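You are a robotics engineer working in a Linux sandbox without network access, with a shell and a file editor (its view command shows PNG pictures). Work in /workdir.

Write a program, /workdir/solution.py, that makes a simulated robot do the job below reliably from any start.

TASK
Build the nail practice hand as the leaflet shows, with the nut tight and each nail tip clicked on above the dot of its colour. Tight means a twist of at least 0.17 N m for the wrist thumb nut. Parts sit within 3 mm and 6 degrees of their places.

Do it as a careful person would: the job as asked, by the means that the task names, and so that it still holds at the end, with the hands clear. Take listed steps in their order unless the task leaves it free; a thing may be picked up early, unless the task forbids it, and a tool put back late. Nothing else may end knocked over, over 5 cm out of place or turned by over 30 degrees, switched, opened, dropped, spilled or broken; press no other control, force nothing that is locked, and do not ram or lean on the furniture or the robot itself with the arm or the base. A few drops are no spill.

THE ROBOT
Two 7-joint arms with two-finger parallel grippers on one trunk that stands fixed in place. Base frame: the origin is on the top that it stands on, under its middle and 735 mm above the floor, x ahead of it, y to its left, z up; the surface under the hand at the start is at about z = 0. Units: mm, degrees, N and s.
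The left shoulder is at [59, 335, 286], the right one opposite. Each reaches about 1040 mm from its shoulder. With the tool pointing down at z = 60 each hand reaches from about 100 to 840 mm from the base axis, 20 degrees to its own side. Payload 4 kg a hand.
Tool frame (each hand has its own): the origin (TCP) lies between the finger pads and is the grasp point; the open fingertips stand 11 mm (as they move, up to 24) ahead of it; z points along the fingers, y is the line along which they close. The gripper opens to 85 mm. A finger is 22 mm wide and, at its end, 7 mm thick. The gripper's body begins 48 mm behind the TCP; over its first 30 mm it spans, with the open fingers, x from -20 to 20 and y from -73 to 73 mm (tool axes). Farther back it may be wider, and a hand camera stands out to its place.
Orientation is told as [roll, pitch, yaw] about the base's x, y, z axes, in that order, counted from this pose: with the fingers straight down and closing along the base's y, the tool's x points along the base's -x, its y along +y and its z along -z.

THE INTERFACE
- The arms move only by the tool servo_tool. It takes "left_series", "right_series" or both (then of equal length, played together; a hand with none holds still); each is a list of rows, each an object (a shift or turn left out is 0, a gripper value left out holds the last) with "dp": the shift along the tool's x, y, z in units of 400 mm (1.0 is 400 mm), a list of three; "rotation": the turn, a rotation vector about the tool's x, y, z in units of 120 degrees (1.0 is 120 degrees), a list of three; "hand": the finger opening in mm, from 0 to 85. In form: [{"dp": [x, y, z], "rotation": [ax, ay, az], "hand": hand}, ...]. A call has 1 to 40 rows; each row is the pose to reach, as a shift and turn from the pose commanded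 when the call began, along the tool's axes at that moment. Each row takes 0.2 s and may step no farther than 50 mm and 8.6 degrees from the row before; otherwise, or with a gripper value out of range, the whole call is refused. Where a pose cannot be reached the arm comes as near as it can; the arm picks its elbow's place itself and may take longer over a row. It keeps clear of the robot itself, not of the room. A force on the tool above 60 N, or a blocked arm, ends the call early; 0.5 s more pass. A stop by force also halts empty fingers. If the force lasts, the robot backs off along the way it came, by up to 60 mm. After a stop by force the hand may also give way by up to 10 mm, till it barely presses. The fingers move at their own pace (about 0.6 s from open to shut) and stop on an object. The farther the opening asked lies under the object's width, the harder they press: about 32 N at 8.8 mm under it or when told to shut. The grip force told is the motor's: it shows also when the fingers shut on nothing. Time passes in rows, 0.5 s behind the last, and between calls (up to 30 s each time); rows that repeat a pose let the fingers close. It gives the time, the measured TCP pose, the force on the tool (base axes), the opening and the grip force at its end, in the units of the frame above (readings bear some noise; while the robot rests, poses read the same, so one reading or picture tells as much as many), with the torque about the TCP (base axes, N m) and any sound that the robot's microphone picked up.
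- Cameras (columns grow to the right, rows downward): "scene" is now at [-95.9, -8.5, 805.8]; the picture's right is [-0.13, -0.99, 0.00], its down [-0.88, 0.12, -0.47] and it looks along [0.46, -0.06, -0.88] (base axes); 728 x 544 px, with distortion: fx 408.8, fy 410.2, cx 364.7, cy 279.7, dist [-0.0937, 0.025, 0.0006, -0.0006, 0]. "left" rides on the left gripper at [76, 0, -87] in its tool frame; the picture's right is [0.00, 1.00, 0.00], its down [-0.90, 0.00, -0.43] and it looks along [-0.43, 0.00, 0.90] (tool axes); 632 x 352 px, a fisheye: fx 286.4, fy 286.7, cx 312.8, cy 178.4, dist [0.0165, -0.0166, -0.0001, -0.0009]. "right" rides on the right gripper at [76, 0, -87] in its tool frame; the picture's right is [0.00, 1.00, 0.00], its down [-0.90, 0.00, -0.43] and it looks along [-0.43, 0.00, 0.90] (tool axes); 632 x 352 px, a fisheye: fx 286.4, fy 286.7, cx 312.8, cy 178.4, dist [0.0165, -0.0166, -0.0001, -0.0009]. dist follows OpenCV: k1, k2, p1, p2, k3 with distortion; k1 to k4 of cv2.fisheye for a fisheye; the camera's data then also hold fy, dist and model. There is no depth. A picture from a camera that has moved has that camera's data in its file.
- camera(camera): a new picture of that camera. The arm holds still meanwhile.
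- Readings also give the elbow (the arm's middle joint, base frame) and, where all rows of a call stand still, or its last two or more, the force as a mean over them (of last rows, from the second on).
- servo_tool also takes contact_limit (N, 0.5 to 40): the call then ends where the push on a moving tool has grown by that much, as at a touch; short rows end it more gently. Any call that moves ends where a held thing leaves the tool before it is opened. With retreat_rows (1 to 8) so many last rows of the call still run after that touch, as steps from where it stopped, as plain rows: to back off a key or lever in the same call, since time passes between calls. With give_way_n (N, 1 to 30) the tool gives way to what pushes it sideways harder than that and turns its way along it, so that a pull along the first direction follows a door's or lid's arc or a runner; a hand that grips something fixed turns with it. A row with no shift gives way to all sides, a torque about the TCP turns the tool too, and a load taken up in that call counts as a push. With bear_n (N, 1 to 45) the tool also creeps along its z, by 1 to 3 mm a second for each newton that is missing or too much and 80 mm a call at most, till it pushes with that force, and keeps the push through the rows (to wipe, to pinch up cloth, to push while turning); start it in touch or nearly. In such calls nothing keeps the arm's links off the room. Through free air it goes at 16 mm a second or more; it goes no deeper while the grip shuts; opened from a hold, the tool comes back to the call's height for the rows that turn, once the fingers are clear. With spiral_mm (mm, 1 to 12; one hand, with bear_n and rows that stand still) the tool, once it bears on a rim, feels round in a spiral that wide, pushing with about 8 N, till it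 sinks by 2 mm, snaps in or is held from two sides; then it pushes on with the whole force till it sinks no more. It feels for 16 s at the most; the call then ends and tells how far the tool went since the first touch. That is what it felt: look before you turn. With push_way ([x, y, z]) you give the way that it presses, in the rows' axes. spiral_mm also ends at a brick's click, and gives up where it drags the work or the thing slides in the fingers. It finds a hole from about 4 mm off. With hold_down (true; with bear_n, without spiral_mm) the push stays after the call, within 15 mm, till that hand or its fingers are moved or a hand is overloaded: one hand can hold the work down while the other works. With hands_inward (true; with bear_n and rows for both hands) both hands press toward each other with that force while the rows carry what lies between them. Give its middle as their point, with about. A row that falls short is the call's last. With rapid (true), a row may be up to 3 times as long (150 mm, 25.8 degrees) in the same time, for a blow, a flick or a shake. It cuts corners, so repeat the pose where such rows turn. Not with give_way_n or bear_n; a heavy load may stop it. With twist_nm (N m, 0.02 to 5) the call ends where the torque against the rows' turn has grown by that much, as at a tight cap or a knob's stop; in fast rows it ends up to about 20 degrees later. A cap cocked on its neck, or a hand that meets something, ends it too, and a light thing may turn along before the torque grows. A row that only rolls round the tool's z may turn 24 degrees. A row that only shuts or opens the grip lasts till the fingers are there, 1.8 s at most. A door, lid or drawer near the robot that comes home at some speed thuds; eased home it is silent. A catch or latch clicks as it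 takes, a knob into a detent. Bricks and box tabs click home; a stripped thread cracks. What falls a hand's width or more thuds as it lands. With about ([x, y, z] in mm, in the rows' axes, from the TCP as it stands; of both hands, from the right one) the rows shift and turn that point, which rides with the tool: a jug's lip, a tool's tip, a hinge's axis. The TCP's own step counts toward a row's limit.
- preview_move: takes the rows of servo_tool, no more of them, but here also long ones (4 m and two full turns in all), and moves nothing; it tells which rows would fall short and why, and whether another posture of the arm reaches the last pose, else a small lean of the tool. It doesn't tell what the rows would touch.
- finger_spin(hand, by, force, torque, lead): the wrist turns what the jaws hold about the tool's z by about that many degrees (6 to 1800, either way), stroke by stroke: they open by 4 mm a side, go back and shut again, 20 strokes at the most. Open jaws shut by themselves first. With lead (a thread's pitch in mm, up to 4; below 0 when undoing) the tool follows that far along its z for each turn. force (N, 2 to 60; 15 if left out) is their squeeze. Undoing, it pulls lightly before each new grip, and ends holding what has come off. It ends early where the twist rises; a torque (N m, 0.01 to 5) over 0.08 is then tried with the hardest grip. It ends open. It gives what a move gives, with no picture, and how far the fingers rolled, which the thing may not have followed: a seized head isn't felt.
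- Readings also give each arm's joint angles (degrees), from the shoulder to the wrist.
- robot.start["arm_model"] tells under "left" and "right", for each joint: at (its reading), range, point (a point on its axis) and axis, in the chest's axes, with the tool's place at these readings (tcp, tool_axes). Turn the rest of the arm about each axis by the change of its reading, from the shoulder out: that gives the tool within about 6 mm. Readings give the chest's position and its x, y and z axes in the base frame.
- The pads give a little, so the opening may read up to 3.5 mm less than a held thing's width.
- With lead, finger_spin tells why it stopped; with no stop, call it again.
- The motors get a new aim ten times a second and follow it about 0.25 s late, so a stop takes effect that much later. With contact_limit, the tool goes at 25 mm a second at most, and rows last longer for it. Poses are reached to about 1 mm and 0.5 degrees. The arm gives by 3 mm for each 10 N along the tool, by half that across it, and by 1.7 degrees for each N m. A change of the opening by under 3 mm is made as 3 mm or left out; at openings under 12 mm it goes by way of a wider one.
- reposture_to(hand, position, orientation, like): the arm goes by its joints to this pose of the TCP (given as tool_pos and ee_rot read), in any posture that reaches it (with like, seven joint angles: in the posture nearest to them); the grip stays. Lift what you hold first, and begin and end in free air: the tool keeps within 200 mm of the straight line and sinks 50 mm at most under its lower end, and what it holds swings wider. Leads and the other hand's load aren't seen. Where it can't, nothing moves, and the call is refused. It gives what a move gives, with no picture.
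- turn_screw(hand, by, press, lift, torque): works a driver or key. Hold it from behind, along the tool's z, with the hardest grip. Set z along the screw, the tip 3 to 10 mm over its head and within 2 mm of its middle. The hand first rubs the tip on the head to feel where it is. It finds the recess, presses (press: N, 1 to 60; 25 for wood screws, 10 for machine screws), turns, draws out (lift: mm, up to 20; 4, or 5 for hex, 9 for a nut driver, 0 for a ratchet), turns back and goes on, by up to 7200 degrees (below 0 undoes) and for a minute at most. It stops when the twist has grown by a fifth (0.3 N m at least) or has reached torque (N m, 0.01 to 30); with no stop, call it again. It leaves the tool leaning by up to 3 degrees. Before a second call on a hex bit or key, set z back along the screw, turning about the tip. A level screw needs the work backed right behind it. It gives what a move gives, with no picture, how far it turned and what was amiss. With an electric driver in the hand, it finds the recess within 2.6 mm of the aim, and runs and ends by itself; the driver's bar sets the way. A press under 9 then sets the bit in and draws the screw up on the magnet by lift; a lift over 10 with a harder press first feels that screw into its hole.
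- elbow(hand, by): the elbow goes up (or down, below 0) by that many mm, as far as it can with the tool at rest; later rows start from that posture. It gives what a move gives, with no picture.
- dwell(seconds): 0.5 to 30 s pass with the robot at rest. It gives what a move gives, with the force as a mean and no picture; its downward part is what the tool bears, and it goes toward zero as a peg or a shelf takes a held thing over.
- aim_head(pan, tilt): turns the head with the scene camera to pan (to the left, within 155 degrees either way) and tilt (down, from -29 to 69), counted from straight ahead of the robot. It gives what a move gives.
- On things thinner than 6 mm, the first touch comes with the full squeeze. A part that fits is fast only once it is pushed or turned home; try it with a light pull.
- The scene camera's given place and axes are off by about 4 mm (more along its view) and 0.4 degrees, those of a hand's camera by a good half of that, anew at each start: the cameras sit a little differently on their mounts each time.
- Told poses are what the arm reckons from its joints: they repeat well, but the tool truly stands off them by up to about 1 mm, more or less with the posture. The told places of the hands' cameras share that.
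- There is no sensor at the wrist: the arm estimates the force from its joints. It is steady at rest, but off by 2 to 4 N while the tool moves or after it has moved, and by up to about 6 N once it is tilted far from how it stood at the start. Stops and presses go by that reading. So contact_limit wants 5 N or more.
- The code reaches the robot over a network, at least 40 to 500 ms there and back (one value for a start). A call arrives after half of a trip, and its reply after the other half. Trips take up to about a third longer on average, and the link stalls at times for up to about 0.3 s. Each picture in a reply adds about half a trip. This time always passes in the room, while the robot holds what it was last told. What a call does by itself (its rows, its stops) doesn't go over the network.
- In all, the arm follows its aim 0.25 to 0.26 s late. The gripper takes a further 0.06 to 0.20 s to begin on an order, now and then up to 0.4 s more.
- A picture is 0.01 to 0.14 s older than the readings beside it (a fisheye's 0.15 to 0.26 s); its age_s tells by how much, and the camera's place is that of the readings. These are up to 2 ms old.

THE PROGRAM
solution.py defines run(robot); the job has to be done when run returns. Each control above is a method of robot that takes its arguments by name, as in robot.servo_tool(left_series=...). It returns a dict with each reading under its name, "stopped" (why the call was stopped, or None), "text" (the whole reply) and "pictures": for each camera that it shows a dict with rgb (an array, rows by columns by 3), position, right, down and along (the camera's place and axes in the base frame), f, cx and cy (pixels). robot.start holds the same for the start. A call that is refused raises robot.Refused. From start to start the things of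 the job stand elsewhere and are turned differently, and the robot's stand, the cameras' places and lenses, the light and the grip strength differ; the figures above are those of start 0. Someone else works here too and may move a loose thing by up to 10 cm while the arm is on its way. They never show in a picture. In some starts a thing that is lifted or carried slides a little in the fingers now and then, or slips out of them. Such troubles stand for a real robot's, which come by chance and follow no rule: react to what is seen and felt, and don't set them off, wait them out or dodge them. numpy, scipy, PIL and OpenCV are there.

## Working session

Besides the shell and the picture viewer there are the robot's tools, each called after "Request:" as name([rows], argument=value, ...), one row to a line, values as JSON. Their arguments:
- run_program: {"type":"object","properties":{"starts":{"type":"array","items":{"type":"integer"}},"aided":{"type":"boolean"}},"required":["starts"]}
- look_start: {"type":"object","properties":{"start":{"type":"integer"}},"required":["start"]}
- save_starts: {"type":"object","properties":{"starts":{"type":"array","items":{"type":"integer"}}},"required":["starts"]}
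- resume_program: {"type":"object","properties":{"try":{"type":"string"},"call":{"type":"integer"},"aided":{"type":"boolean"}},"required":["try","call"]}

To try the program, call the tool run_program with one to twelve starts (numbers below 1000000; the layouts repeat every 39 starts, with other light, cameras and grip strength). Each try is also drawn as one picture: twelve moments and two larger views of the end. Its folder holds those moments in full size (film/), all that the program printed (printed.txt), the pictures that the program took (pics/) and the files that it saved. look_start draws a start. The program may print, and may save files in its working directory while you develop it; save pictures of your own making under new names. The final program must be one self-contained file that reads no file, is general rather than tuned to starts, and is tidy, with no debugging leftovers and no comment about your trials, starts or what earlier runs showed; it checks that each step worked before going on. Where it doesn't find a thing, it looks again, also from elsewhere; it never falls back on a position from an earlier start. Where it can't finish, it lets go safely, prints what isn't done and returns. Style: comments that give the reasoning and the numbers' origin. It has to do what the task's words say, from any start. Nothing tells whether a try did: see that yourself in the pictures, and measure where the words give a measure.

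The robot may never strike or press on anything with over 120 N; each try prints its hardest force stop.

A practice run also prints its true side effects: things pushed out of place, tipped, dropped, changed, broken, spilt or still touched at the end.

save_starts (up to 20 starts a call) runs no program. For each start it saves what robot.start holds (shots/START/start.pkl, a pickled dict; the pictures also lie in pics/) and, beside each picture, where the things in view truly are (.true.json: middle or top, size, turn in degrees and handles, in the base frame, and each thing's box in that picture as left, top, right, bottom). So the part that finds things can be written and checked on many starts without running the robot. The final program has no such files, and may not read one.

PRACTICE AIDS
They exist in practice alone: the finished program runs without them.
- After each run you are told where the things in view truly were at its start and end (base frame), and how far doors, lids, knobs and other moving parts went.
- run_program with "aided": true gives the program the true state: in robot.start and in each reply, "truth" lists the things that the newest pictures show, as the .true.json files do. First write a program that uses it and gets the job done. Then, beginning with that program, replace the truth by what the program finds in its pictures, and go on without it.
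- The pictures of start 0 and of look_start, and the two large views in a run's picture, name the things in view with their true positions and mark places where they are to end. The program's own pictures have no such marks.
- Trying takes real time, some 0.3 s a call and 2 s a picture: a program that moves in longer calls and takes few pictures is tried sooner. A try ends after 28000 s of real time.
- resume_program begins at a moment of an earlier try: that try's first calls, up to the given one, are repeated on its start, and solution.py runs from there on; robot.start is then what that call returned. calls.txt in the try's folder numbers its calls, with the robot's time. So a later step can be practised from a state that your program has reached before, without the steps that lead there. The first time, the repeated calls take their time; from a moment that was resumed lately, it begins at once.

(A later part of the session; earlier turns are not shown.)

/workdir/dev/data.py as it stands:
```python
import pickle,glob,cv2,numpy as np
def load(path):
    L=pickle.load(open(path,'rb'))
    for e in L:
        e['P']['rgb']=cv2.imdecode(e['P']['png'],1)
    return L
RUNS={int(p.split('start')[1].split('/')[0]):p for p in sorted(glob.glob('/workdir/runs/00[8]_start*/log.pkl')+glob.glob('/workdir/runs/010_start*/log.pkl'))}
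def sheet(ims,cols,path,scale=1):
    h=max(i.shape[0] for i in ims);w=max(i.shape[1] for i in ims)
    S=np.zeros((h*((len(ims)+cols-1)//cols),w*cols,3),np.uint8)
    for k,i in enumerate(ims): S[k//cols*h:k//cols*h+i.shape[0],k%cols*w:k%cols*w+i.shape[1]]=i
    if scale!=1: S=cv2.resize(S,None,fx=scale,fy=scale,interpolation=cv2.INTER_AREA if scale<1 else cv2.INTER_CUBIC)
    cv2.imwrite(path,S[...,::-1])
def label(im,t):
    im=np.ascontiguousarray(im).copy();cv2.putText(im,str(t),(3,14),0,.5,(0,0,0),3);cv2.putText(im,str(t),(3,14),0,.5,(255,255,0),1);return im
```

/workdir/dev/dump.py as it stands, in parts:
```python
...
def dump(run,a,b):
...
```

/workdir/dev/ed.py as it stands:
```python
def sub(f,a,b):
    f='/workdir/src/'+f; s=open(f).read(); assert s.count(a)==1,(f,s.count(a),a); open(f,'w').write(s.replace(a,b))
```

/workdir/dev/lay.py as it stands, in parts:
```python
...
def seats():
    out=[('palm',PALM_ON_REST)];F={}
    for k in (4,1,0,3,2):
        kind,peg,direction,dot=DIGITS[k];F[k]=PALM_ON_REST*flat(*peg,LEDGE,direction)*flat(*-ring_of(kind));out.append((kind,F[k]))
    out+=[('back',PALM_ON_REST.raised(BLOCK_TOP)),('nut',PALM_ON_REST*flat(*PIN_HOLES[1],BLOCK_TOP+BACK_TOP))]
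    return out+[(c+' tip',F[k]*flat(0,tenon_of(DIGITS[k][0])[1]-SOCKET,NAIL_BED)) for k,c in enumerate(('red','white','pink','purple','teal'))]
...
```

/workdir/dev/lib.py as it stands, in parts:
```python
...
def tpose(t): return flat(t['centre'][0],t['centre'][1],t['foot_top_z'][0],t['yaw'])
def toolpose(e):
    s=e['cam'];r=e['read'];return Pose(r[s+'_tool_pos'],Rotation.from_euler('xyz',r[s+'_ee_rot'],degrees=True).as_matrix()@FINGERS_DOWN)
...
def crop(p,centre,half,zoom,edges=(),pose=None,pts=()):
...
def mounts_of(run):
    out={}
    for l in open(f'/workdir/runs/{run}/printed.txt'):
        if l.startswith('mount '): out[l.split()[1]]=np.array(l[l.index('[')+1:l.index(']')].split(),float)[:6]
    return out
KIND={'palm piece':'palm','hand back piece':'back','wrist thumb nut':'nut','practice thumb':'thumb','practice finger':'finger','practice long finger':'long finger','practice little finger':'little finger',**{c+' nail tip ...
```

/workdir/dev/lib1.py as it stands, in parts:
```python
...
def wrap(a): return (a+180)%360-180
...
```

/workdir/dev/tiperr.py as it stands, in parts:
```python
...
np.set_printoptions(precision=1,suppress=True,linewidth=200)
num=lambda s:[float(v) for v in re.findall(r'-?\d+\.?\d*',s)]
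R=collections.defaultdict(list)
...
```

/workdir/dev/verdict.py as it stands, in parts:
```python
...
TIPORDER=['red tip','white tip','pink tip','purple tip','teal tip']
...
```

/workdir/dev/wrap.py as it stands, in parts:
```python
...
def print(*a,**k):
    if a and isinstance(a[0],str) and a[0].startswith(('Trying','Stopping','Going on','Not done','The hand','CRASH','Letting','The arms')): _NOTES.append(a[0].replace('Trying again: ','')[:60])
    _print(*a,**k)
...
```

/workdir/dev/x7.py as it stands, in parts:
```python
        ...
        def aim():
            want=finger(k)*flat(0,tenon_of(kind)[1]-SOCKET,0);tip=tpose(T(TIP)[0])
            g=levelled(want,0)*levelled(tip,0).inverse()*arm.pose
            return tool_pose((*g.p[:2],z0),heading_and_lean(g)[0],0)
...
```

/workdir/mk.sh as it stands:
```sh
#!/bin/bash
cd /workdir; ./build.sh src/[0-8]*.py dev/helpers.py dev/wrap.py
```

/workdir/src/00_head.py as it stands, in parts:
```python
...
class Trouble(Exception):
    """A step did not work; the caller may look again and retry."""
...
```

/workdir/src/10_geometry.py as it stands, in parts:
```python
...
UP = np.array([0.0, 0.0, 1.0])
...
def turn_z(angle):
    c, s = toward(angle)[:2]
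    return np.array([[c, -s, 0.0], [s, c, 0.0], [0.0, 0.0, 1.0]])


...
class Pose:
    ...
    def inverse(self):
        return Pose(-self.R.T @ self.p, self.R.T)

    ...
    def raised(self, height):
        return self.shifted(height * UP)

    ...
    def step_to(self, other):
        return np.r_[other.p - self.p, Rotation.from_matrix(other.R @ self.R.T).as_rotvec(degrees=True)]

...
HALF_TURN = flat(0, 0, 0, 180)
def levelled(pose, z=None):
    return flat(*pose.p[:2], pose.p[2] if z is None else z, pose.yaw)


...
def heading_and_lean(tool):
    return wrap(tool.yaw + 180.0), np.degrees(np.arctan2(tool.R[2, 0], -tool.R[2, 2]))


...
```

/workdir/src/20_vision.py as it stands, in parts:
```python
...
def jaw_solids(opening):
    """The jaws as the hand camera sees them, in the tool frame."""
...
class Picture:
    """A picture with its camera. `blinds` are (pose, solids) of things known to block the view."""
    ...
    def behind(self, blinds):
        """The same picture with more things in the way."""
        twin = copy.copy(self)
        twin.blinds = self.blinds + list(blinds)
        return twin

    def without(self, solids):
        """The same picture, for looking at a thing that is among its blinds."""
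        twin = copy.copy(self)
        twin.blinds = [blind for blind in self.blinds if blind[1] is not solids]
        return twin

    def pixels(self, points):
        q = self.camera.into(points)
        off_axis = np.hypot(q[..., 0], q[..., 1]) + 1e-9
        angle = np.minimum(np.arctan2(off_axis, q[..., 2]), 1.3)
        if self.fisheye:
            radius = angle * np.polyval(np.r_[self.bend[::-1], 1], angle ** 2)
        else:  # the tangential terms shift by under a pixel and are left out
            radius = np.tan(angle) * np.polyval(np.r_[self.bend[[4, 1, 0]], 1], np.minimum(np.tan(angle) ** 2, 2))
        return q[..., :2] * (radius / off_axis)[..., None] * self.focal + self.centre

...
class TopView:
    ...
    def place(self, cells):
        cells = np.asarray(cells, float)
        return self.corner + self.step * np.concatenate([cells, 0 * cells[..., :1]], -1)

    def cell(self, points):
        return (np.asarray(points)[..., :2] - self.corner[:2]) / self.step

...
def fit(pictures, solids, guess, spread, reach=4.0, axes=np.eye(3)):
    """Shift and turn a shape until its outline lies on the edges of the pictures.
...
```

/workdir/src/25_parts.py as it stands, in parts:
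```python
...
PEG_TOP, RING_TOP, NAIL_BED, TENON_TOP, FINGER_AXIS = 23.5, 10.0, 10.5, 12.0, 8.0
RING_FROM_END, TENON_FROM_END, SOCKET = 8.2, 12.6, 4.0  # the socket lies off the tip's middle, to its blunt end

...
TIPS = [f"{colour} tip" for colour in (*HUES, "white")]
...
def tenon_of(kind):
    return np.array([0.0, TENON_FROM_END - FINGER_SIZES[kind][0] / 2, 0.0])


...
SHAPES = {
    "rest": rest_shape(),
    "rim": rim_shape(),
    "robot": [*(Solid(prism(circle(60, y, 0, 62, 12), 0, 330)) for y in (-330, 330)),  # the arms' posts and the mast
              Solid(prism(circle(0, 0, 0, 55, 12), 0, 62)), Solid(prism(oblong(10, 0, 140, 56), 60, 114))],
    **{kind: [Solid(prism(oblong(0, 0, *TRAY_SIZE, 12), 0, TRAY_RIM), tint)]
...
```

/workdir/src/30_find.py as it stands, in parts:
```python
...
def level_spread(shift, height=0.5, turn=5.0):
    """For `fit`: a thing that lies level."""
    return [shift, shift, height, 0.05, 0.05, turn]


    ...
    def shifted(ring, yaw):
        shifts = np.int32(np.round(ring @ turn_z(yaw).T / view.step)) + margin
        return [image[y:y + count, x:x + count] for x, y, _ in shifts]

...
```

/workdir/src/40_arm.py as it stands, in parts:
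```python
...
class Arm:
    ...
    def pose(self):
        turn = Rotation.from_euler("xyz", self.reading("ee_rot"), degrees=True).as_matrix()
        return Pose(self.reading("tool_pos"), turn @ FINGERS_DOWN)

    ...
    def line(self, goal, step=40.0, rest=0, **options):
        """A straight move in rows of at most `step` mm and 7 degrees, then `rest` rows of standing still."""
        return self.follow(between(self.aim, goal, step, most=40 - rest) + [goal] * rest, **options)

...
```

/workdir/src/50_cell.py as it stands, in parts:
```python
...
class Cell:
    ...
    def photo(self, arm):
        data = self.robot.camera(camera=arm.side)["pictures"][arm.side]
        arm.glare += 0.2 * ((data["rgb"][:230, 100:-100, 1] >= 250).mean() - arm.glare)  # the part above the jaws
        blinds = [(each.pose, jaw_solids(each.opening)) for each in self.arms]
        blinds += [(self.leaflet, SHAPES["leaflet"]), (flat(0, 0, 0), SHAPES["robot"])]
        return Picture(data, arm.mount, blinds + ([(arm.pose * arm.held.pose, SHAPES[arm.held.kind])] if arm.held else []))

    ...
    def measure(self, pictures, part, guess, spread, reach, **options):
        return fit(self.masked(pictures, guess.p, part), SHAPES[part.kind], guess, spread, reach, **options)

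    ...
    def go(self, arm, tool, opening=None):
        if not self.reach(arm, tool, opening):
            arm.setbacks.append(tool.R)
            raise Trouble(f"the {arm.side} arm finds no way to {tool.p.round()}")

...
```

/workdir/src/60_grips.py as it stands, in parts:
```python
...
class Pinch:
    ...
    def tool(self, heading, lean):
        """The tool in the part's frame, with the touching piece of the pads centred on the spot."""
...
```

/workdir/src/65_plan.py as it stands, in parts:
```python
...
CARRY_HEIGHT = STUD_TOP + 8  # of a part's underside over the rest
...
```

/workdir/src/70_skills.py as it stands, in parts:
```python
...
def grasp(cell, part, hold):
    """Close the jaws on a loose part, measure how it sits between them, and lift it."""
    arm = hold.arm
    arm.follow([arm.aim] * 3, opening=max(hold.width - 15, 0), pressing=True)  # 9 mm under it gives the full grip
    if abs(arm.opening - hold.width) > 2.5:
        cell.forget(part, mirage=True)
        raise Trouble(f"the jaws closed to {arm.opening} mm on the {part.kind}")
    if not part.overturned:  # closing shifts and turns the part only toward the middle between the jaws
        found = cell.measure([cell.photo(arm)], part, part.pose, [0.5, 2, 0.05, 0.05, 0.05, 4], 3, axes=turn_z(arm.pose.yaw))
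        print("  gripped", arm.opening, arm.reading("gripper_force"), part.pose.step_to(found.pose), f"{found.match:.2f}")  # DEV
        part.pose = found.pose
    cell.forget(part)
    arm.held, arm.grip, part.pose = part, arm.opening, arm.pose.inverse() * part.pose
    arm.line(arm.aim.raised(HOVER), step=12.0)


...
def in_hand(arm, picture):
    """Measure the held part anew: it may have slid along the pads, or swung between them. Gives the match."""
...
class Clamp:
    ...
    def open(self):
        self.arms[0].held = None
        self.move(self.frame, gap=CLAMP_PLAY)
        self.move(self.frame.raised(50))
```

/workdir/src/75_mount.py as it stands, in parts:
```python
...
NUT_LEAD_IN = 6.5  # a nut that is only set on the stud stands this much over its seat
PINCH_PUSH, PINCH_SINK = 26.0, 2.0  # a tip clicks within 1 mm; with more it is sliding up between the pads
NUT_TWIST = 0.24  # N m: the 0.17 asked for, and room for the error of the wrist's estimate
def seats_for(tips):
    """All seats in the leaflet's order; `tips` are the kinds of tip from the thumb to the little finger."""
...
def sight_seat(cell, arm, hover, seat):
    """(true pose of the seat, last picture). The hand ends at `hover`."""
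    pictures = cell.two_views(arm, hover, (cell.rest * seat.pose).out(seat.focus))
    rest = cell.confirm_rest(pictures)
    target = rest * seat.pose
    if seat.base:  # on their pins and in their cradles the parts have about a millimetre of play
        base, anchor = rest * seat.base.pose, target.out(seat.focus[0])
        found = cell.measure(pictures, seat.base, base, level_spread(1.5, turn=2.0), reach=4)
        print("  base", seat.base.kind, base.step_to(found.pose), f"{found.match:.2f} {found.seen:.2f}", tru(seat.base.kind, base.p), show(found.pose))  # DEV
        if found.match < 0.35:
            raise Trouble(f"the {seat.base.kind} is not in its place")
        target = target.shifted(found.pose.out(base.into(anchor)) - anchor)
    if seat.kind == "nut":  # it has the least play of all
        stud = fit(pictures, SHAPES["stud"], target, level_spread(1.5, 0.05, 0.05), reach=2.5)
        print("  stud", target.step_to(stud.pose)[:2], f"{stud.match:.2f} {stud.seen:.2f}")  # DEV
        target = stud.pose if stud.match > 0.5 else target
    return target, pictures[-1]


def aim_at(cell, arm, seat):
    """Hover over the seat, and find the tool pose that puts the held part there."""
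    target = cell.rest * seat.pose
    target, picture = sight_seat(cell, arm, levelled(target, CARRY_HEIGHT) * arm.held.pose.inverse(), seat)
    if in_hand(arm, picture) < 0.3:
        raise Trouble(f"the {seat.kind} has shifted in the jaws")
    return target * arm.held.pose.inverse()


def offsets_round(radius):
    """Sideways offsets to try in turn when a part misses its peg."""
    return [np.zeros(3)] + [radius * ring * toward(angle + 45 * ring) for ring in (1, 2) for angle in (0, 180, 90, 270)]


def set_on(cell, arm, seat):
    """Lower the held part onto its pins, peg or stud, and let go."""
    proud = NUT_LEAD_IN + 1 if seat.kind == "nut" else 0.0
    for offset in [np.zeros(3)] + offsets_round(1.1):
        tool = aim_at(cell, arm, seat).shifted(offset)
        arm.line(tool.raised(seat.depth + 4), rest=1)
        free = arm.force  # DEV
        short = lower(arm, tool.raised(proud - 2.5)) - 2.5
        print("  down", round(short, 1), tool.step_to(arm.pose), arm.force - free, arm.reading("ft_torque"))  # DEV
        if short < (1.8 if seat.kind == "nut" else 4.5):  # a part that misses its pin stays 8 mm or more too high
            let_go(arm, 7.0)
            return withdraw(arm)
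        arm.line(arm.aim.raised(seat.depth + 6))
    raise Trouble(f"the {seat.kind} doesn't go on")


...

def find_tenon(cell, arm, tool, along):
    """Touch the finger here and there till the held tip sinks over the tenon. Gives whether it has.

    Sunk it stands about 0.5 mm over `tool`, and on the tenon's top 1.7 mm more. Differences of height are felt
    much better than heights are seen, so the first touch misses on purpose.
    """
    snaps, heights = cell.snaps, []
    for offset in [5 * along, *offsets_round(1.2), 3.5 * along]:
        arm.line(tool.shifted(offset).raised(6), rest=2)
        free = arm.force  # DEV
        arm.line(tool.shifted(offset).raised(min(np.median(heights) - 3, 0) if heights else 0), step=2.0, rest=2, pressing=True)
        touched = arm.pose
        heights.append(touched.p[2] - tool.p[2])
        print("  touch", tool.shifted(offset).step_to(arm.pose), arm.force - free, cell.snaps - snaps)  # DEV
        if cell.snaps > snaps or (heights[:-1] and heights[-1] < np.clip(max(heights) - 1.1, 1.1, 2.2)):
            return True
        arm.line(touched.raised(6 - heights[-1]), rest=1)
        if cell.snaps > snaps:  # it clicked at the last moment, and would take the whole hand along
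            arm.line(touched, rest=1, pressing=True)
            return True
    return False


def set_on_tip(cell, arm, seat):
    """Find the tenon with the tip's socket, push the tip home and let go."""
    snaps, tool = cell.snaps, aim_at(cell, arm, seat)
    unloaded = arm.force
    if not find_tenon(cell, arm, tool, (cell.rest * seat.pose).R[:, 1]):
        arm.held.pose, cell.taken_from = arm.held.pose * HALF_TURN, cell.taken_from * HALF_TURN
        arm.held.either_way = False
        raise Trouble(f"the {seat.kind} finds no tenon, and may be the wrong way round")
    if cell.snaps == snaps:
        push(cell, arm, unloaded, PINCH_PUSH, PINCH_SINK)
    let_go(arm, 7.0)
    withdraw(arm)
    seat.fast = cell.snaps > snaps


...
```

View /workdir/tmp/a.png

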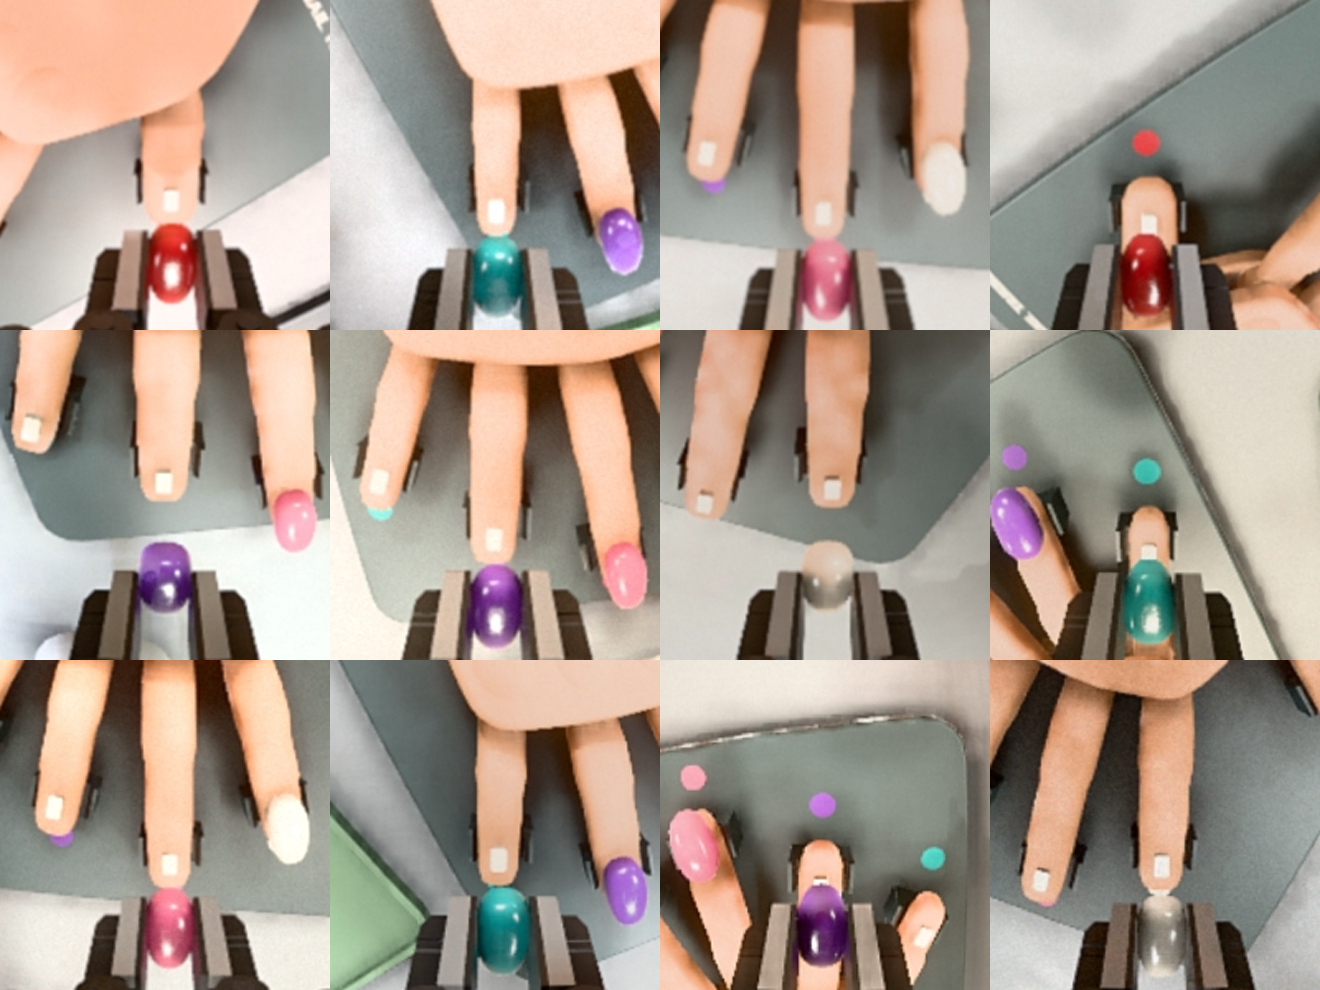

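```bash
cd /workdir/dev; export OMP_NUM_THREADS=1 OPENBLAS_NUM_THREADS=1; cat > _b.py <<'E'
from lib import *
np.set_printoptions(precision=1,suppress=True,linewidth=200)
out=pickle.load(open('/workdir/tmp/entry.pkl','rb'))
for o in out: o['mis']=o['mis']+(0,.47)
for o in sorted(out,key=lambda o:-np.linalg.norm(o['ring']))[:10]: print(o['run'],o['i'],o['k'],'ring',o['ring'],'ten',o['ten'],'mis',o['mis'],round(o['dyaw']),'z',o['z'].round(1),'tip',o['tip'],'dF',o['dF'],'dT',o['dT'],round(o['depth'],1))
S=[o for o in out if o['z']<2]
for lo,hi in ((-9,-1.5),(-1.5,-1),(-1,-.5),(-.5,0),(0,.5),(.5,1),(1,9)):
    a=[o for o in S if lo<=o['mis'][1]<hi];print(lo,hi,len(a),sum(np.linalg.norm(o['ring'])>3 for o in a))
print(Counter(int(round(o['dyaw'])) for o in S))
E
python3 _b.py
```

```text
037_start62 899 2 ring [12.4 -0.4] ten [ 0.5 -0.4] mis [-0.1  0.5] 3 z 1.5 tip [0. 0.] dF [ 1.6 -1.1  1.8] dT [ 0.7  0.5 -6.8] 7.4
031_start5 477 2 ring [12.3 -0.5] ten [-0.8 -0.5] mis [-0.4 -0.7] -2 z 1.5 tip [-0.9  0.5] dF [-1.4 -0.8  2.6] dT [-0.1  0.5 -5.2] 7.0
037_start54 794 2 ring [-5.  -1.9] ten [ 2.2 -1.9] mis [ 0.7 -1.8] 0 z 1.5 tip [0. 0.] dF [3.3 1.4 2.5] dT [ 0.5 -0.1 -4.6] 6.5
036_start53 629 1 ring [4.7 1.8] ten [0.9 1.8] mis [-0.1 -0.7] 0 z 0.5 tip [0.4 2.2] dF [1.5 1.5 4.7] dT [ 0.5  2.1 -5.1] 7.0
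037_start46 527 1 ring [4.2 1.4] ten [1.4 1.4] mis [-0.2 -1. ] -1 z 1.5 tip [0.4 1.3] dF [2.8 0.7 6.5] dT [ 0.6  1.7 -4.2] 5.9
037_start60 496 4 ring [-4.   0.9] ten [-0.4  0.9] mis [ 0.4 -1.6] -1 z 1.5 tip [-1.1  1.9] dF [-0.   2.7  6.1] dT [-0.6  1.9 -5.9] 7.0
036_start41 496 3 ring [-1.2 -1.4] ten [ 0.6 -1.4] mis [ 1.5 -0.9] 0 z 0.5 tip [-0.8 -0.6] dF [-0.3  2.7  4.9] dT [-0.3 -0.8 -4.5] 7.1
037_start42 654 1 ring [-1.1 -1.3] ten [-0.1 -1.3] mis [-0.1 -0.7] 2 z 1.5 tip [ 0.4 -0.9] dF [ 0.3 -0.4  2.8] dT [ 0.6 -0.6 -5.3] 6.2
037_start50 620 4 ring [1.6 0.2] ten [0.4 0.2] mis [-0.2  0.7] -1 z 1.5 tip [-1.  -0.2] dF [ 1.  -1.1  3.2] dT [-0.5  0.2 -5.2] 6.7
037_start44 432 3 ring [-0.9 -1.4] ten [-0.  -1.4] mis [ 0.3 -0.8] 0 z 1.5 tip [0. 0.] dF [-0.2 -1.3  7. ] dT [ 0.3  0.5 -6. ] 6.9
-9 -1.5 12 2
-1.5 -1 18 1
-1 -0.5 27 2
-0.5 0 29 0
0 0.5 39 0
0.5 1 16 1
1 9 14 0
Counter({0: 60, -1: 39, 1: 31, -2: 13, 2: 7, -3: 3, 3: 2})
```

```bash
cd /workdir/dev; export OMP_NUM_THREADS=1 OPENBLAS_NUM_THREADS=1; cat > _b.py <<'E'
from lib import *
np.set_printoptions(precision=2,suppress=True,linewidth=200)
R=pickle.load(open('/workdir/tmp/aim.pkl','rb'));R=[r for r in R if abs(r['ea'][1])<2.8]
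g=lambda k:np.array([r[k] for r in R])
y=(g('eb')-g('ea'))[:,1];cam=g('cam');print(len(y),y.mean(),y.std(),'x',(g('eb')-g('ea'))[:,0].std(),'z',(g('eb')-g('ea'))[:,2].std(), 'yaw',g('yaw').std(),g('tyaw').std(),g('tyaw').mean())
F={'1':1+0*y,'cam':cam,'touch':(g('touch')-2.4)*cam,'creep':g('creep')*cam,'ez':g('eb')[:,2]*cam,'lean':g('lean')*cam/10}
for ks in (['1','cam'],['1','cam','touch'],['1','cam','ez'],['1','cam','touch','creep'],['1','cam','touch','creep','lean']):
    A=np.array([F[k] for k in ks]).T;c=np.linalg.lstsq(A,y,rcond=None)[0];print(ks,c,(y-A@c).std())
A=np.array([F[k] for k in ['1','cam','touch']]).T;res=y-A@np.linalg.lstsq(A,y,rcond=None)[0]
for k in 'red white pink purple teal'.split(): m=g('kind')==k;print(k,(res*cam)[m].mean().round(2),res[m].std().round(2))
D=pickle.load(open('/workdir/tmp/tipaim.pkl','rb'));a=[]
for o in D:
    e=o['pics'][-1];t=[t for t in e['truth'] if KIND.get(t['name'])==['red','white','pink','purple','teal'][o['j']-8]+' tip'][0]
    a.append((wrap(2*(t['yaw']-toolpose(e).yaw-90))/2,t['tilt'],e['read'][e['cam']+'_opening']))
a=np.array(a);print(a.mean(0),a.std(0),np.histogram(a[:,0],np.arange(-4.5,5))[0],Counter(a[:,1]))
E
python3 _b.py
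```

```text
150 0.6822441122120472 0.8400762593846755 x 0.5164407620736762 z 0.6882702957414326 yaw 0.34072406561452206 14.594231143389045 -1.277999999999999
['1', 'cam'] [0.5  0.31] 0.8027672098754719
['1', 'cam', 'touch'] [0.57 0.26 0.56] 0.7312861157108894
['1', 'cam', 'ez'] [0.52 0.31 0.58] 0.72263444856675
['1', 'cam', 'touch', 'creep'] [ 0.63  0.21  0.51 -0.21] 0.7048394813584815
['1', 'cam', 'touch', 'creep', 'lean'] [ 0.57  0.21  0.5  -0.19 -0.38] 0.6686900802040803
red -0.11 0.42
white -0.01 0.79
pink -0.11 0.61
purple 0.14 0.52
teal 0.1 1.05
[-0.02  0.12 14.04] [0.74 0.44 0.13] [ 1  0  3 26 79 36  2  0  0] Counter({np.float64(0.0): 134, np.float64(1.0): 11, np.float64(2.0): 1, np.float64(4.0): 1})
```

```bash
cd /workdir/dev; export OMP_NUM_THREADS=1 OPENBLAS_NUM_THREADS=1; cat > t_aim.py <<'E'
from verdict import *
np.set_printoptions(precision=2,suppress=True,linewidth=200)
D=pickle.load(open('/workdir/tmp/tipaim.pkl','rb'));seats=seats_for(TIPORDER)
def load(o):
    ps=[]
    for e in o['pics']:
        P=dict(e['P']);P['rgb']=cv2.imdecode(P['png'],1);tool=toolpose(e)
        p=Picture(P,o['mount'],[(tool,jaw_solids(e['read'][e['cam']+'_opening']))]);p.tool=tool;ps.append(p)
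    T=o['pics'][-1]['truth'];rest=levelled(tpose([t for t in T if t['name']=='practice hand rest'][0]),0)
    get=lambda s:tpose(min([t for t in T if KIND.get(t['name'])==s.kind],key=lambda t:np.linalg.norm(np.array(t['centre'][:2])-(rest*s.pose).p[:2])))
    ft,tt=get(seats[o['k']]),get(seats[o['j']]);held=ps[-1].tool.inverse()*tt
    ps=[p for p in ps[1:] if np.linalg.norm(p.tool.p-ps[-1].tool.p)<130 and p.tool.p[2]>70]
    return ps,rest,ft,tt,held
if __name__=='__main__':
  rows=[];rng=np.random.default_rng(0)
  for o in D:
    ps,rest,ft,tt,held=load(o);kind,fk=seats[o['j']].kind,seats[o['k']].kind
    built=[(rest*s.pose,SHAPES[s.kind]) for n,s in enumerate(seats[:o['j']]) if n!=o['k']]+[(rest,SHAPES['rest'])]
    f=fit([p.behind(built+[(p.tool*held,SHAPES[kind])]) for p in ps],SHAPES[fk],(rest*seats[o['k']].pose).raised(.5),level_spread(1.5,turn=2.0),4)
    q=tenon_of(fk);off=f.pose.out(q)-ft.out(q);r=dict(o=o,off=ft.R.T@off,f=f,n=len(ps),fits=[])
    touch=[a for a in o['after'] if abs(a[o['pics'][-1]['cam']+'_tool_pos'][2]-ps[-1].tool.p[2])>25]
    s=o['pics'][-1]['cam'];zt=touch[1][s+'_tool_pos'][2];r['ztip']=f.pose.p[2]+12+ps[-1].tool.p[2]-zt   # the tip's height at the hover, by the touch
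    r['zres']=r['ztip']-tt.p[2]-off[2]
    noise=np.array([0,rng.normal(0,1),0])
    for p in ps:
        g=p.tool*ps[-1].tool.inverse()*levelled(tt.shifted(off+tt.R@noise),r['ztip']-ZB if (ZB:=0.0) is not None else 0);ax=turn_z(p.tool.yaw)
        h=fit([p],SHAPES[kind],g,[2,.6,.02,.5,.1,1],reach=2,axes=ax);e=ps[-1].tool*p.tool.inverse()*h.pose
        r['fits'].append((ft.R.T@(e.p-tt.p-off),wrap(e.yaw-tt.yaw),h.match))
    r['cam']=np.sign((ps[-1].camera.p-tt.p)@ft.R[:,1]);r['lean']=heading_and_lean(ps[-1].tool)[1];r['im']=crop(p,h.pose.p+3*UP,22,220,h.edges,h.pose);r['kind']=kind;r['f']=f.match;r['o']=(o['run'],o['k'])
    rows.append(r)
  pickle.dump(rows,open('/workdir/tmp/t_aim.pkl','wb'))
E
time python3 t_aim.py; cat > _b.py <<'E'
from lib import *
np.set_printoptions(precision=2,suppress=True,linewidth=200)
R=pickle.load(open('/workdir/tmp/t_aim.pkl','rb'))
print('zres',np.mean([r['zres'] for r in R]),np.std([r['zres'] for r in R]),Counter(r['n'] for r in R))
for c in (1,-1):
 for k in TIPS:
    S=[r for r in R if r['kind']==k and r['cam']==c and r['n']==2]
    if not S: continue
    y=np.array([[f[0][1] for f in r['fits']] for r in S]);x=np.array([r['fits'][-1][0][0] for r in S]);w=np.array([[f[1] for f in r['fits']] for r in S])
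    print(c,k,len(S),'y',y.mean(0),y.std(0),y.mean(1).std().round(2),'x',x.mean().round(2),x.std().round(2),'yaw',w.std(0))
R.sort(key=lambda r:-abs(r['fits'][-1][0][1]-.5))
for r in R[:12]: print(r['o'],r['kind'],r['cam'],round(r['lean']),'off',r['off'],'zres',r['zres'].round(1),[(f[0][1].round(1),f[2].round(2)) for f in r['fits']],r['f'].round(2))
cv2.imwrite('/workdir/tmp/a.png',np.vstack([np.hstack([r['im'] for r in R[k:k+6]]) for k in (0,6)])[:,:,::-1])
E
python3 _b.py | sed 's/np.float64//g'
```

```text
zres -1.4347918583675667 0.38765287908557755 Counter({2: 145, 1: 2})
1 red tip 26 y [0.3  0.33] [0.42 0.44] 0.4 x 0.06 0.39 yaw [0.13 0.13]
1 pink tip 22 y [0.2  0.35] [0.52 0.58] 0.53 x 0.12 0.41 yaw [0.11 0.07]
1 purple tip 19 y [0.48 0.53] [0.54 0.59] 0.53 x 0.13 0.37 yaw [0.11 0.12]
1 teal tip 22 y [0.44 0.67] [0.57 0.67] 0.58 x -0.03 0.38 yaw [0.18 0.19]
1 white tip 25 y [0.36 0.12] [0.63 0.78] 0.6 x -0.06 0.28 yaw [0.11 0.14]
-1 red tip 4 y [1.03 0.88] [0.24 0.22] 0.21 x -0.15 0.37 yaw [0.09 0.16]
-1 pink tip 7 y [0.73 0.74] [0.21 0.18] 0.16 x 0.08 0.27 yaw [0.11 0.09]
-1 purple tip 9 y [0.73 0.69] [0.47 0.28] 0.34 x -0.01 0.57 yaw [0.09 0.11]
-1 teal tip 7 y [0.94 0.96] [0.22 0.37] 0.29 x -0.02 0.49 yaw [0.07 0.07]
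-1 white tip 4 y [1.12 0.43] [1.1  0.75] 0.59 x 0.46 0.22 yaw [0.12 0.11]
('037_start58', 1) teal tip 1.0 0 off [ 0.98 -0.48  1.12] zres -0.7 [((1.1), (0.94)), ((2.7), (0.63))] 0.94
('037_start60', 2) white tip 1.0 0 off [-0.15 -0.27  0.89] zres -1.8 [((-0.8), (0.37)), ((-1.5), (0.48))] 0.86
('037_start56', 2) white tip 1.0 0 off [ 1.2  -0.46  1.21] zres -1.0 [((-0.4), (0.67)), ((-1.1), (0.62))] 0.92
('031_start21', 4) purple tip 1.0 0 off [0.42 1.18 1.09] zres -0.9 [((-0.4), (0.94)), ((-0.9), (0.68))] 0.93
('037_start48', 4) purple tip 1.0 0 off [-0.39 -0.76  1.02] zres -1.1 [((0.9), (0.8)), ((1.8), (0.56))] 0.95
('037_start42', 2) white tip 1.0 0 off [-0.34  0.07  1.17] zres -1.6 [((0.7), (0.54)), ((-0.8), (0.67))] 0.94
('036_start47', 5) pink tip 1.0 -20 off [-0.1  -1.97  1.05] zres -1.3 [((1.6), (0.92)), ((1.8), (0.95))] 0.9
('036_start47', 2) white tip 1.0 0 off [ 0.36 -1.34  0.82] zres -1.7 [((1.1), (0.72)), ((1.7), (0.45))] 0.88
('037_start54', 2) white tip -1.0 0 off [-0.19 -1.53  0.8 ] zres -1.6 [((1.2), (0.79)), ((1.7), (0.56))] 0.8
('036_start45', 5) pink tip 1.0 0 off [-0.11 -1.35  0.69] zres -1.7 [((-0.3), (0.85)), ((-0.6), (0.68))] 0.89
('037_start60', 1) teal tip -1.0 0 off [-1.48  0.16  0.46] zres -1.6 [((1.2), (0.84)), ((1.6), (0.82))] 0.89
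('036_start53', 2) white tip 1.0 20 off [-0.11 -0.9   0.57] zres -1.3 [((-0.1), (0.53)), ((-0.5), (0.71))] 0.89
real	0m17.362s
user	0m17.050s
sys	0m0.242s
```

View /workdir/tmp/a.png

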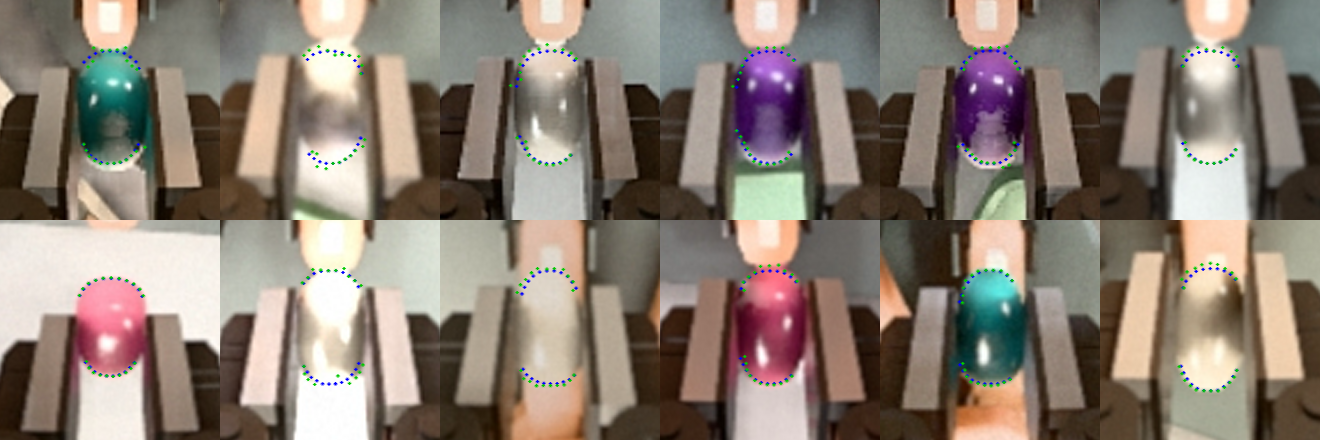

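```bash
cd /workdir/dev; export OMP_NUM_THREADS=1 OPENBLAS_NUM_THREADS=1; cat > _b.py <<'E'
from lib import *
np.set_printoptions(precision=2,suppress=True,linewidth=200)
R=pickle.load(open('/workdir/tmp/aim.pkl','rb'));w=np.array([r['tyaw'] for r in R]);k=np.array([r['kind'] for r in R]);m=abs(w)<10
print(w[m].std(),w[m].mean(),[(c,w[m&(k==c)].std().round(2)) for c in set(k)])
num=lambda s:np.array(re.findall(r'-?\d+\.?\d*',s),float);a=[]
for d in sorted(glob.glob('/workdir/runs/03[167]*')):
    L=open(d+'/printed.txt').read().split('\n')
    for i,l in enumerate(L):
        if l.startswith('  located') and 'tip' in l and 'T[' in l:
            nx=L[i+1:i+14];g=[x for x in nx if x.startswith('  gripped')];h=[x for x in nx if x.startswith('  in hand')];at=[x for x in nx if x.startswith('  at grip')]
            if g and h and 'T[' in h[0] and not any(x.startswith('--') for x in nx[:nx.index(h[0])]):
                v=num(l);a.append((wrap(v[3]-v[11]),num(g[0])[7],wrap(num(h[0])[12]-num(h[0])[17]),num(at[0])[5],num(h[0])[0]))
a=np.array(a);a=a[abs(a[:,2])<10];a=a[abs(a[:,0])<10];print(len(a),a.mean(0),a.std(0));print(np.corrcoef(a.T))
print('without gripped',(a[:,2]-a[:,1]).std(),'half',(a[:,2]-.5*a[:,1]).std(),'tool',(a[:,2]-a[:,1]+a[:,3]).std())
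E
python3 _b.py | sed 's/np.float64//g'
```

```text
1.0054774432521538 -0.08533333333333228 [(np.str_('red'), (0.6)), (np.str_('teal'), (1.14)), (np.str_('white'), (1.41)), (np.str_('purple'), (0.63)), (np.str_('pink'), (0.93))]
161 [ 0.01 -0.09 -0.07 -0.01 -0.06] [0.76 0.95 1.02 0.16 0.84]
[[ 1.   -0.02  0.41 -0.03 -0.01]
 [-0.02  1.    0.78 -0.05  0.13]
 [ 0.41  0.78  1.   -0.08  0.1 ]
 [-0.03 -0.05 -0.08  1.   -0.04]
 [-0.01  0.13  0.1  -0.04  1.  ]]
without gripped 0.663885380517273 half 0.718955032582577 tool 0.6734317198047244
```

```bash
cd /workdir/dev; export OMP_NUM_THREADS=1 OPENBLAS_NUM_THREADS=1; cat > _b.py <<'E'
from t_aim import *
rows=[];rng=np.random.default_rng(0)
for o in D:
    ps,rest,ft,tt,held=load(o);kind,fk=seats[o['j']].kind,seats[o['k']].kind
    built=[(rest*s.pose,SHAPES[s.kind]) for n,s in enumerate(seats[:o['j']]) if n!=o['k']]+[(rest,SHAPES['rest'])]
    f=fit([p.behind(built+[(p.tool*held,SHAPES[kind])]) for p in ps],SHAPES[fk],(rest*seats[o['k']].pose).raised(.5),level_spread(1.5,turn=2.0),4)
    q=tenon_of(fk);off=f.pose.out(q)-ft.out(q);s=o['pics'][-1]['cam']
    touch=[a for a in o['after'] if abs(a[s+'_tool_pos'][2]-ps[-1].tool.p[2])>25]
    z=f.pose.p[2]+12.3+ps[-1].tool.p[2]-touch[1][s+'_tool_pos'][2]
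    g=levelled(tt.shifted(off+tt.R@(rng.normal(0,.3),rng.normal(0.5,.8),0)),z);ax=turn_z(ps[-1].tool.yaw)
    tw=[]
    for p in ps: t=copy.copy(ps[-1]);t.rgb=p.rgb;tw.append(t)
    mean=copy.copy(ps[-1]);mean.rgb=np.mean([p.rgb for p in ps],0)
    r=[]
    for pp,sp,reach in ((tw,[1.5,.6,.02,.1,.1,.1],2),(tw[:1],[1.5,.6,.02,.1,.1,.1],2),(tw[-1:],[1.5,.6,.02,.1,.1,.1],2),([mean],[1.5,.6,.02,.1,.1,.1],2),(tw,[1.5,.6,.02,.1,.1,.1],3)):
        h=fit(pp,SHAPES[kind],g,sp,reach=reach,axes=ax);r.append(ft.R.T@(h.pose.p-tt.p-off))
    rows.append((o['j'],np.sign((ps[-1].camera.p-tt.p)@ft.R[:,1]),np.array(r)))
for c in (1,-1):
    for j in (0,8,9,10,11,12):
        a=np.array([r[2] for r in rows if r[1]==c and j in(0,r[0])]);print(c,j,len(a),'y',a[:,:,1].mean(0),a[:,:,1].std(0),'x',a[:,0,0].mean().round(2),a[:,0,0].std().round(2))
E
python3 _b.py | sed 's/np.float64//g'
```

```text
1 0 116 y [0.58 0.62 0.63 0.59 0.58] [0.53 0.51 0.61 0.58 0.53] x 0.04 0.43
1 8 26 y [0.5  0.48 0.54 0.51 0.5 ] [0.44 0.44 0.44 0.44 0.44] x 0.07 0.43
1 9 25 y [0.45 0.67 0.43 0.42 0.45] [0.46 0.41 0.7  0.69 0.46] x -0.15 0.36
1 10 22 y [0.46 0.45 0.56 0.51 0.46] [0.59 0.58 0.59 0.58 0.59] x 0.13 0.48
1 11 20 y [0.77 0.78 0.77 0.81 0.77] [0.47 0.46 0.46 0.47 0.47] x 0.14 0.4
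1 12 23 y [0.77 0.74 0.88 0.77 0.77] [0.58 0.57 0.69 0.58 0.58] x 0.02 0.42
-1 0 31 y [0.61 0.7  0.54 0.58 0.61] [0.36 0.51 0.35 0.37 0.35] x 0.03 0.5
-1 8 4 y [0.76 0.87 0.69 0.77 0.76] [0.21 0.21 0.21 0.23 0.21] x -0.17 0.37
-1 9 4 y [0.44 1.08 0.05 0.25 0.49] [0.57 1.07 0.32 0.6  0.55] x 0.47 0.24
-1 10 7 y [0.53 0.46 0.55 0.5  0.53] [0.17 0.14 0.15 0.13 0.17] x 0.1 0.27
-1 11 9 y [0.53 0.54 0.51 0.52 0.53] [0.3  0.3  0.28 0.3  0.3 ] x -0.04 0.61
-1 12 7 y [0.79 0.82 0.77 0.79 0.79] [0.37 0.35 0.36 0.34 0.37] x -0.08 0.53
```

```bash
cd /workdir/dev; cat > _a.py <<'E'
from ed import sub
sub('25_parts.py','8.2, 12.6, 4.0  #','8.2, 12.6, 3.8  #')
sub('20_vision.py','''    def pixels(self, points):''','''    def showing(self, other):
        """Another picture of this camera as if taken from here, for looking at what rides with the camera."""
        twin = copy.copy(self)
        twin.rgb = other.rgb
        return twin

    def pixels(self, points):''')
sub('70_skills.py','''        found = cell.measure([cell.photo(arm)], part, part.pose, [0.5, 2, 0.05, 0.05, 0.05, 4], 3, axes=turn_z(arm.pose.yaw))
''','''        spread = [0.5, 2, 0.05, 0.05, 0.05, 0.3 if part.kind in TIPS else 4]  # of a tip, too little shows to tell its turn
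        found = cell.measure([cell.photo(arm)], part, part.pose, spread, 3, axes=turn_z(arm.pose.yaw))
''')
sub('75_mount.py','''"""(true pose of the seat, last picture). The''','''"""(true pose of the seat, the pictures). The''')
sub('75_mount.py','''    return target, pictures[-1]
''','''    return target, pictures
''')
sub('75_mount.py','''    """Hover over the seat, and find the tool pose that puts the held part there."""
    target = cell.rest * seat.pose
    target, picture = sight_seat(cell, arm, levelled(target, CARRY_HEIGHT) * arm.held.pose.inverse(), seat)
    if in_hand(arm, picture) < 0.3:
        raise Trouble(f"the {seat.kind} has shifted in the jaws")
    return target * arm.held.pose.inverse()
''','''    """Hover over the seat, and measure both it and the held part. Gives (true pose of the seat, the pictures)."""
    target = cell.rest * seat.pose
    target, pictures = sight_seat(cell, arm, levelled(target, CARRY_HEIGHT) * arm.held.pose.inverse(), seat)
    if in_hand(arm, pictures[-1]) < 0.3:
        raise Trouble(f"the {seat.kind} has shifted in the jaws")
    return target, pictures
''')
sub('75_mount.py','''        tool = aim_at(cell, arm, seat).shifted(offset)
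''','''        target = aim_at(cell, arm, seat)[0]
        tool = target.shifted(offset) * arm.held.pose.inverse()
''')
s=open('../src/75_mount.py').read()
a,b=s.index('def find_tenon'),s.index('        arm.held.pose, cell.taken_from = arm.held.pose * HALF_TURN')
s=s[:a]+'''def gauge_tip(arm, target, pictures):
    """Measure the held tip to 0.3 mm, half the socket's play, and end touching the tenon.

    Seen aslant, each millimetre of error in its height makes 0.7 mm in its place. Heights are felt much better
    than seen, so the tip first touches the tenon's top, beside the socket on purpose.
    """
    hover, beside = arm.pose, target.shifted(5 * target.R[:, 1]) * arm.held.pose.inverse()
    arm.line(beside.raised(6), rest=2)
    arm.line(beside, step=2.0, rest=2, pressing=True)
    solids, guess = SHAPES[arm.held.kind], (hover * arm.held.pose).raised(TIP_PERCHED - (arm.pose.p[2] - beside.p[2]))
    views = [pictures[-1].without(solids).showing(picture) for picture in pictures]  # against two backgrounds
    found = fit(views, solids, guess, [1.5, 0.6, 0.02, 0.1, 0.1, 0.1], reach=2, axes=turn_z(hover.yaw))
    print("  gauge", beside.step_to(arm.pose), guess.step_to(found.pose)[:3] @ target.R, f"{found.match:.2f}")  # DEV
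    arm.held.pose = hover.inverse() * found.pose


def find_tenon(cell, arm, target):
    """Touch the finger here and there till the held tip sinks over the tenon. Gives whether it has."""
    snaps, heights = cell.snaps, [TIP_PERCHED]
    for offset in [*offsets_round(1.2), 3.5 * target.R[:, 1]]:
        tool, touched = target.shifted(offset) * arm.held.pose.inverse(), arm.pose
        arm.line(touched.raised(4), rest=1)
        if cell.snaps > snaps:  # it clicked at the last moment, and would take the whole hand along
            arm.line(touched, rest=1, pressing=True)
            return True
        # A socket that lingers on the tenon's edge can flick the finger off its peg, so it passes there in one row.
        arm.line(tool.raised(16), rest=2)
        free = arm.force  # DEV
        arm.line(tool.raised(np.median(heights) - 3.5), rest=2, pressing=True)
        heights.append(arm.pose.p[2] - tool.p[2])
        print("  touch", tool.step_to(arm.pose), arm.force - free, cell.snaps - snaps)  # DEV
        if cell.snaps > snaps or heights[-1] < np.clip(max(heights) - 1.1, 0.5, 1.6):
            return True
    return False


def set_on_tip(cell, arm, seat):
    """Find the tenon with the tip's socket, push the tip home and let go."""
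    target, pictures = aim_at(cell, arm, seat)
    snaps, unloaded = cell.snaps, arm.force
    gauge_tip(arm, target, pictures)
    if cell.snaps == snaps and not find_tenon(cell, arm, target):
'''+s[b:]
s=s.replace('''PINCH_PUSH, PINCH_SINK''','''TIP_PERCHED = 1.8  # on the tenon's top a tip stands this much higher than with the tenon in its socket
PINCH_PUSH, PINCH_SINK''',1)
open('../src/75_mount.py','w').write(s)
E
python3 _a.py; cd ..; grep -n 'aim_at\|sight_seat' src/*.py | cut -c1-150; ./mk.sh; cd dev; python3 undef.py
```

```text
src/75_mount.py:26:def sight_seat(cell, arm, hover, seat):
src/75_mount.py:45:def aim_at(cell, arm, seat):
src/75_mount.py:48:    target, pictures = sight_seat(cell, arm, levelled(target, CARRY_HEIGHT) * arm.held.pose.inverse(), seat)
src/75_mount.py:63:        target = aim_at(cell, arm, seat)[0]
src/75_mount.py:80:    target = sight_seat(cell, holds[0].arm, hover, seat)[0]  # first, for the back will hide the pins
src/75_mount.py:146:    target, pictures = aim_at(cell, arm, seat)
2787 solution.py
undefined set()
unused {'tpose'} set()
```

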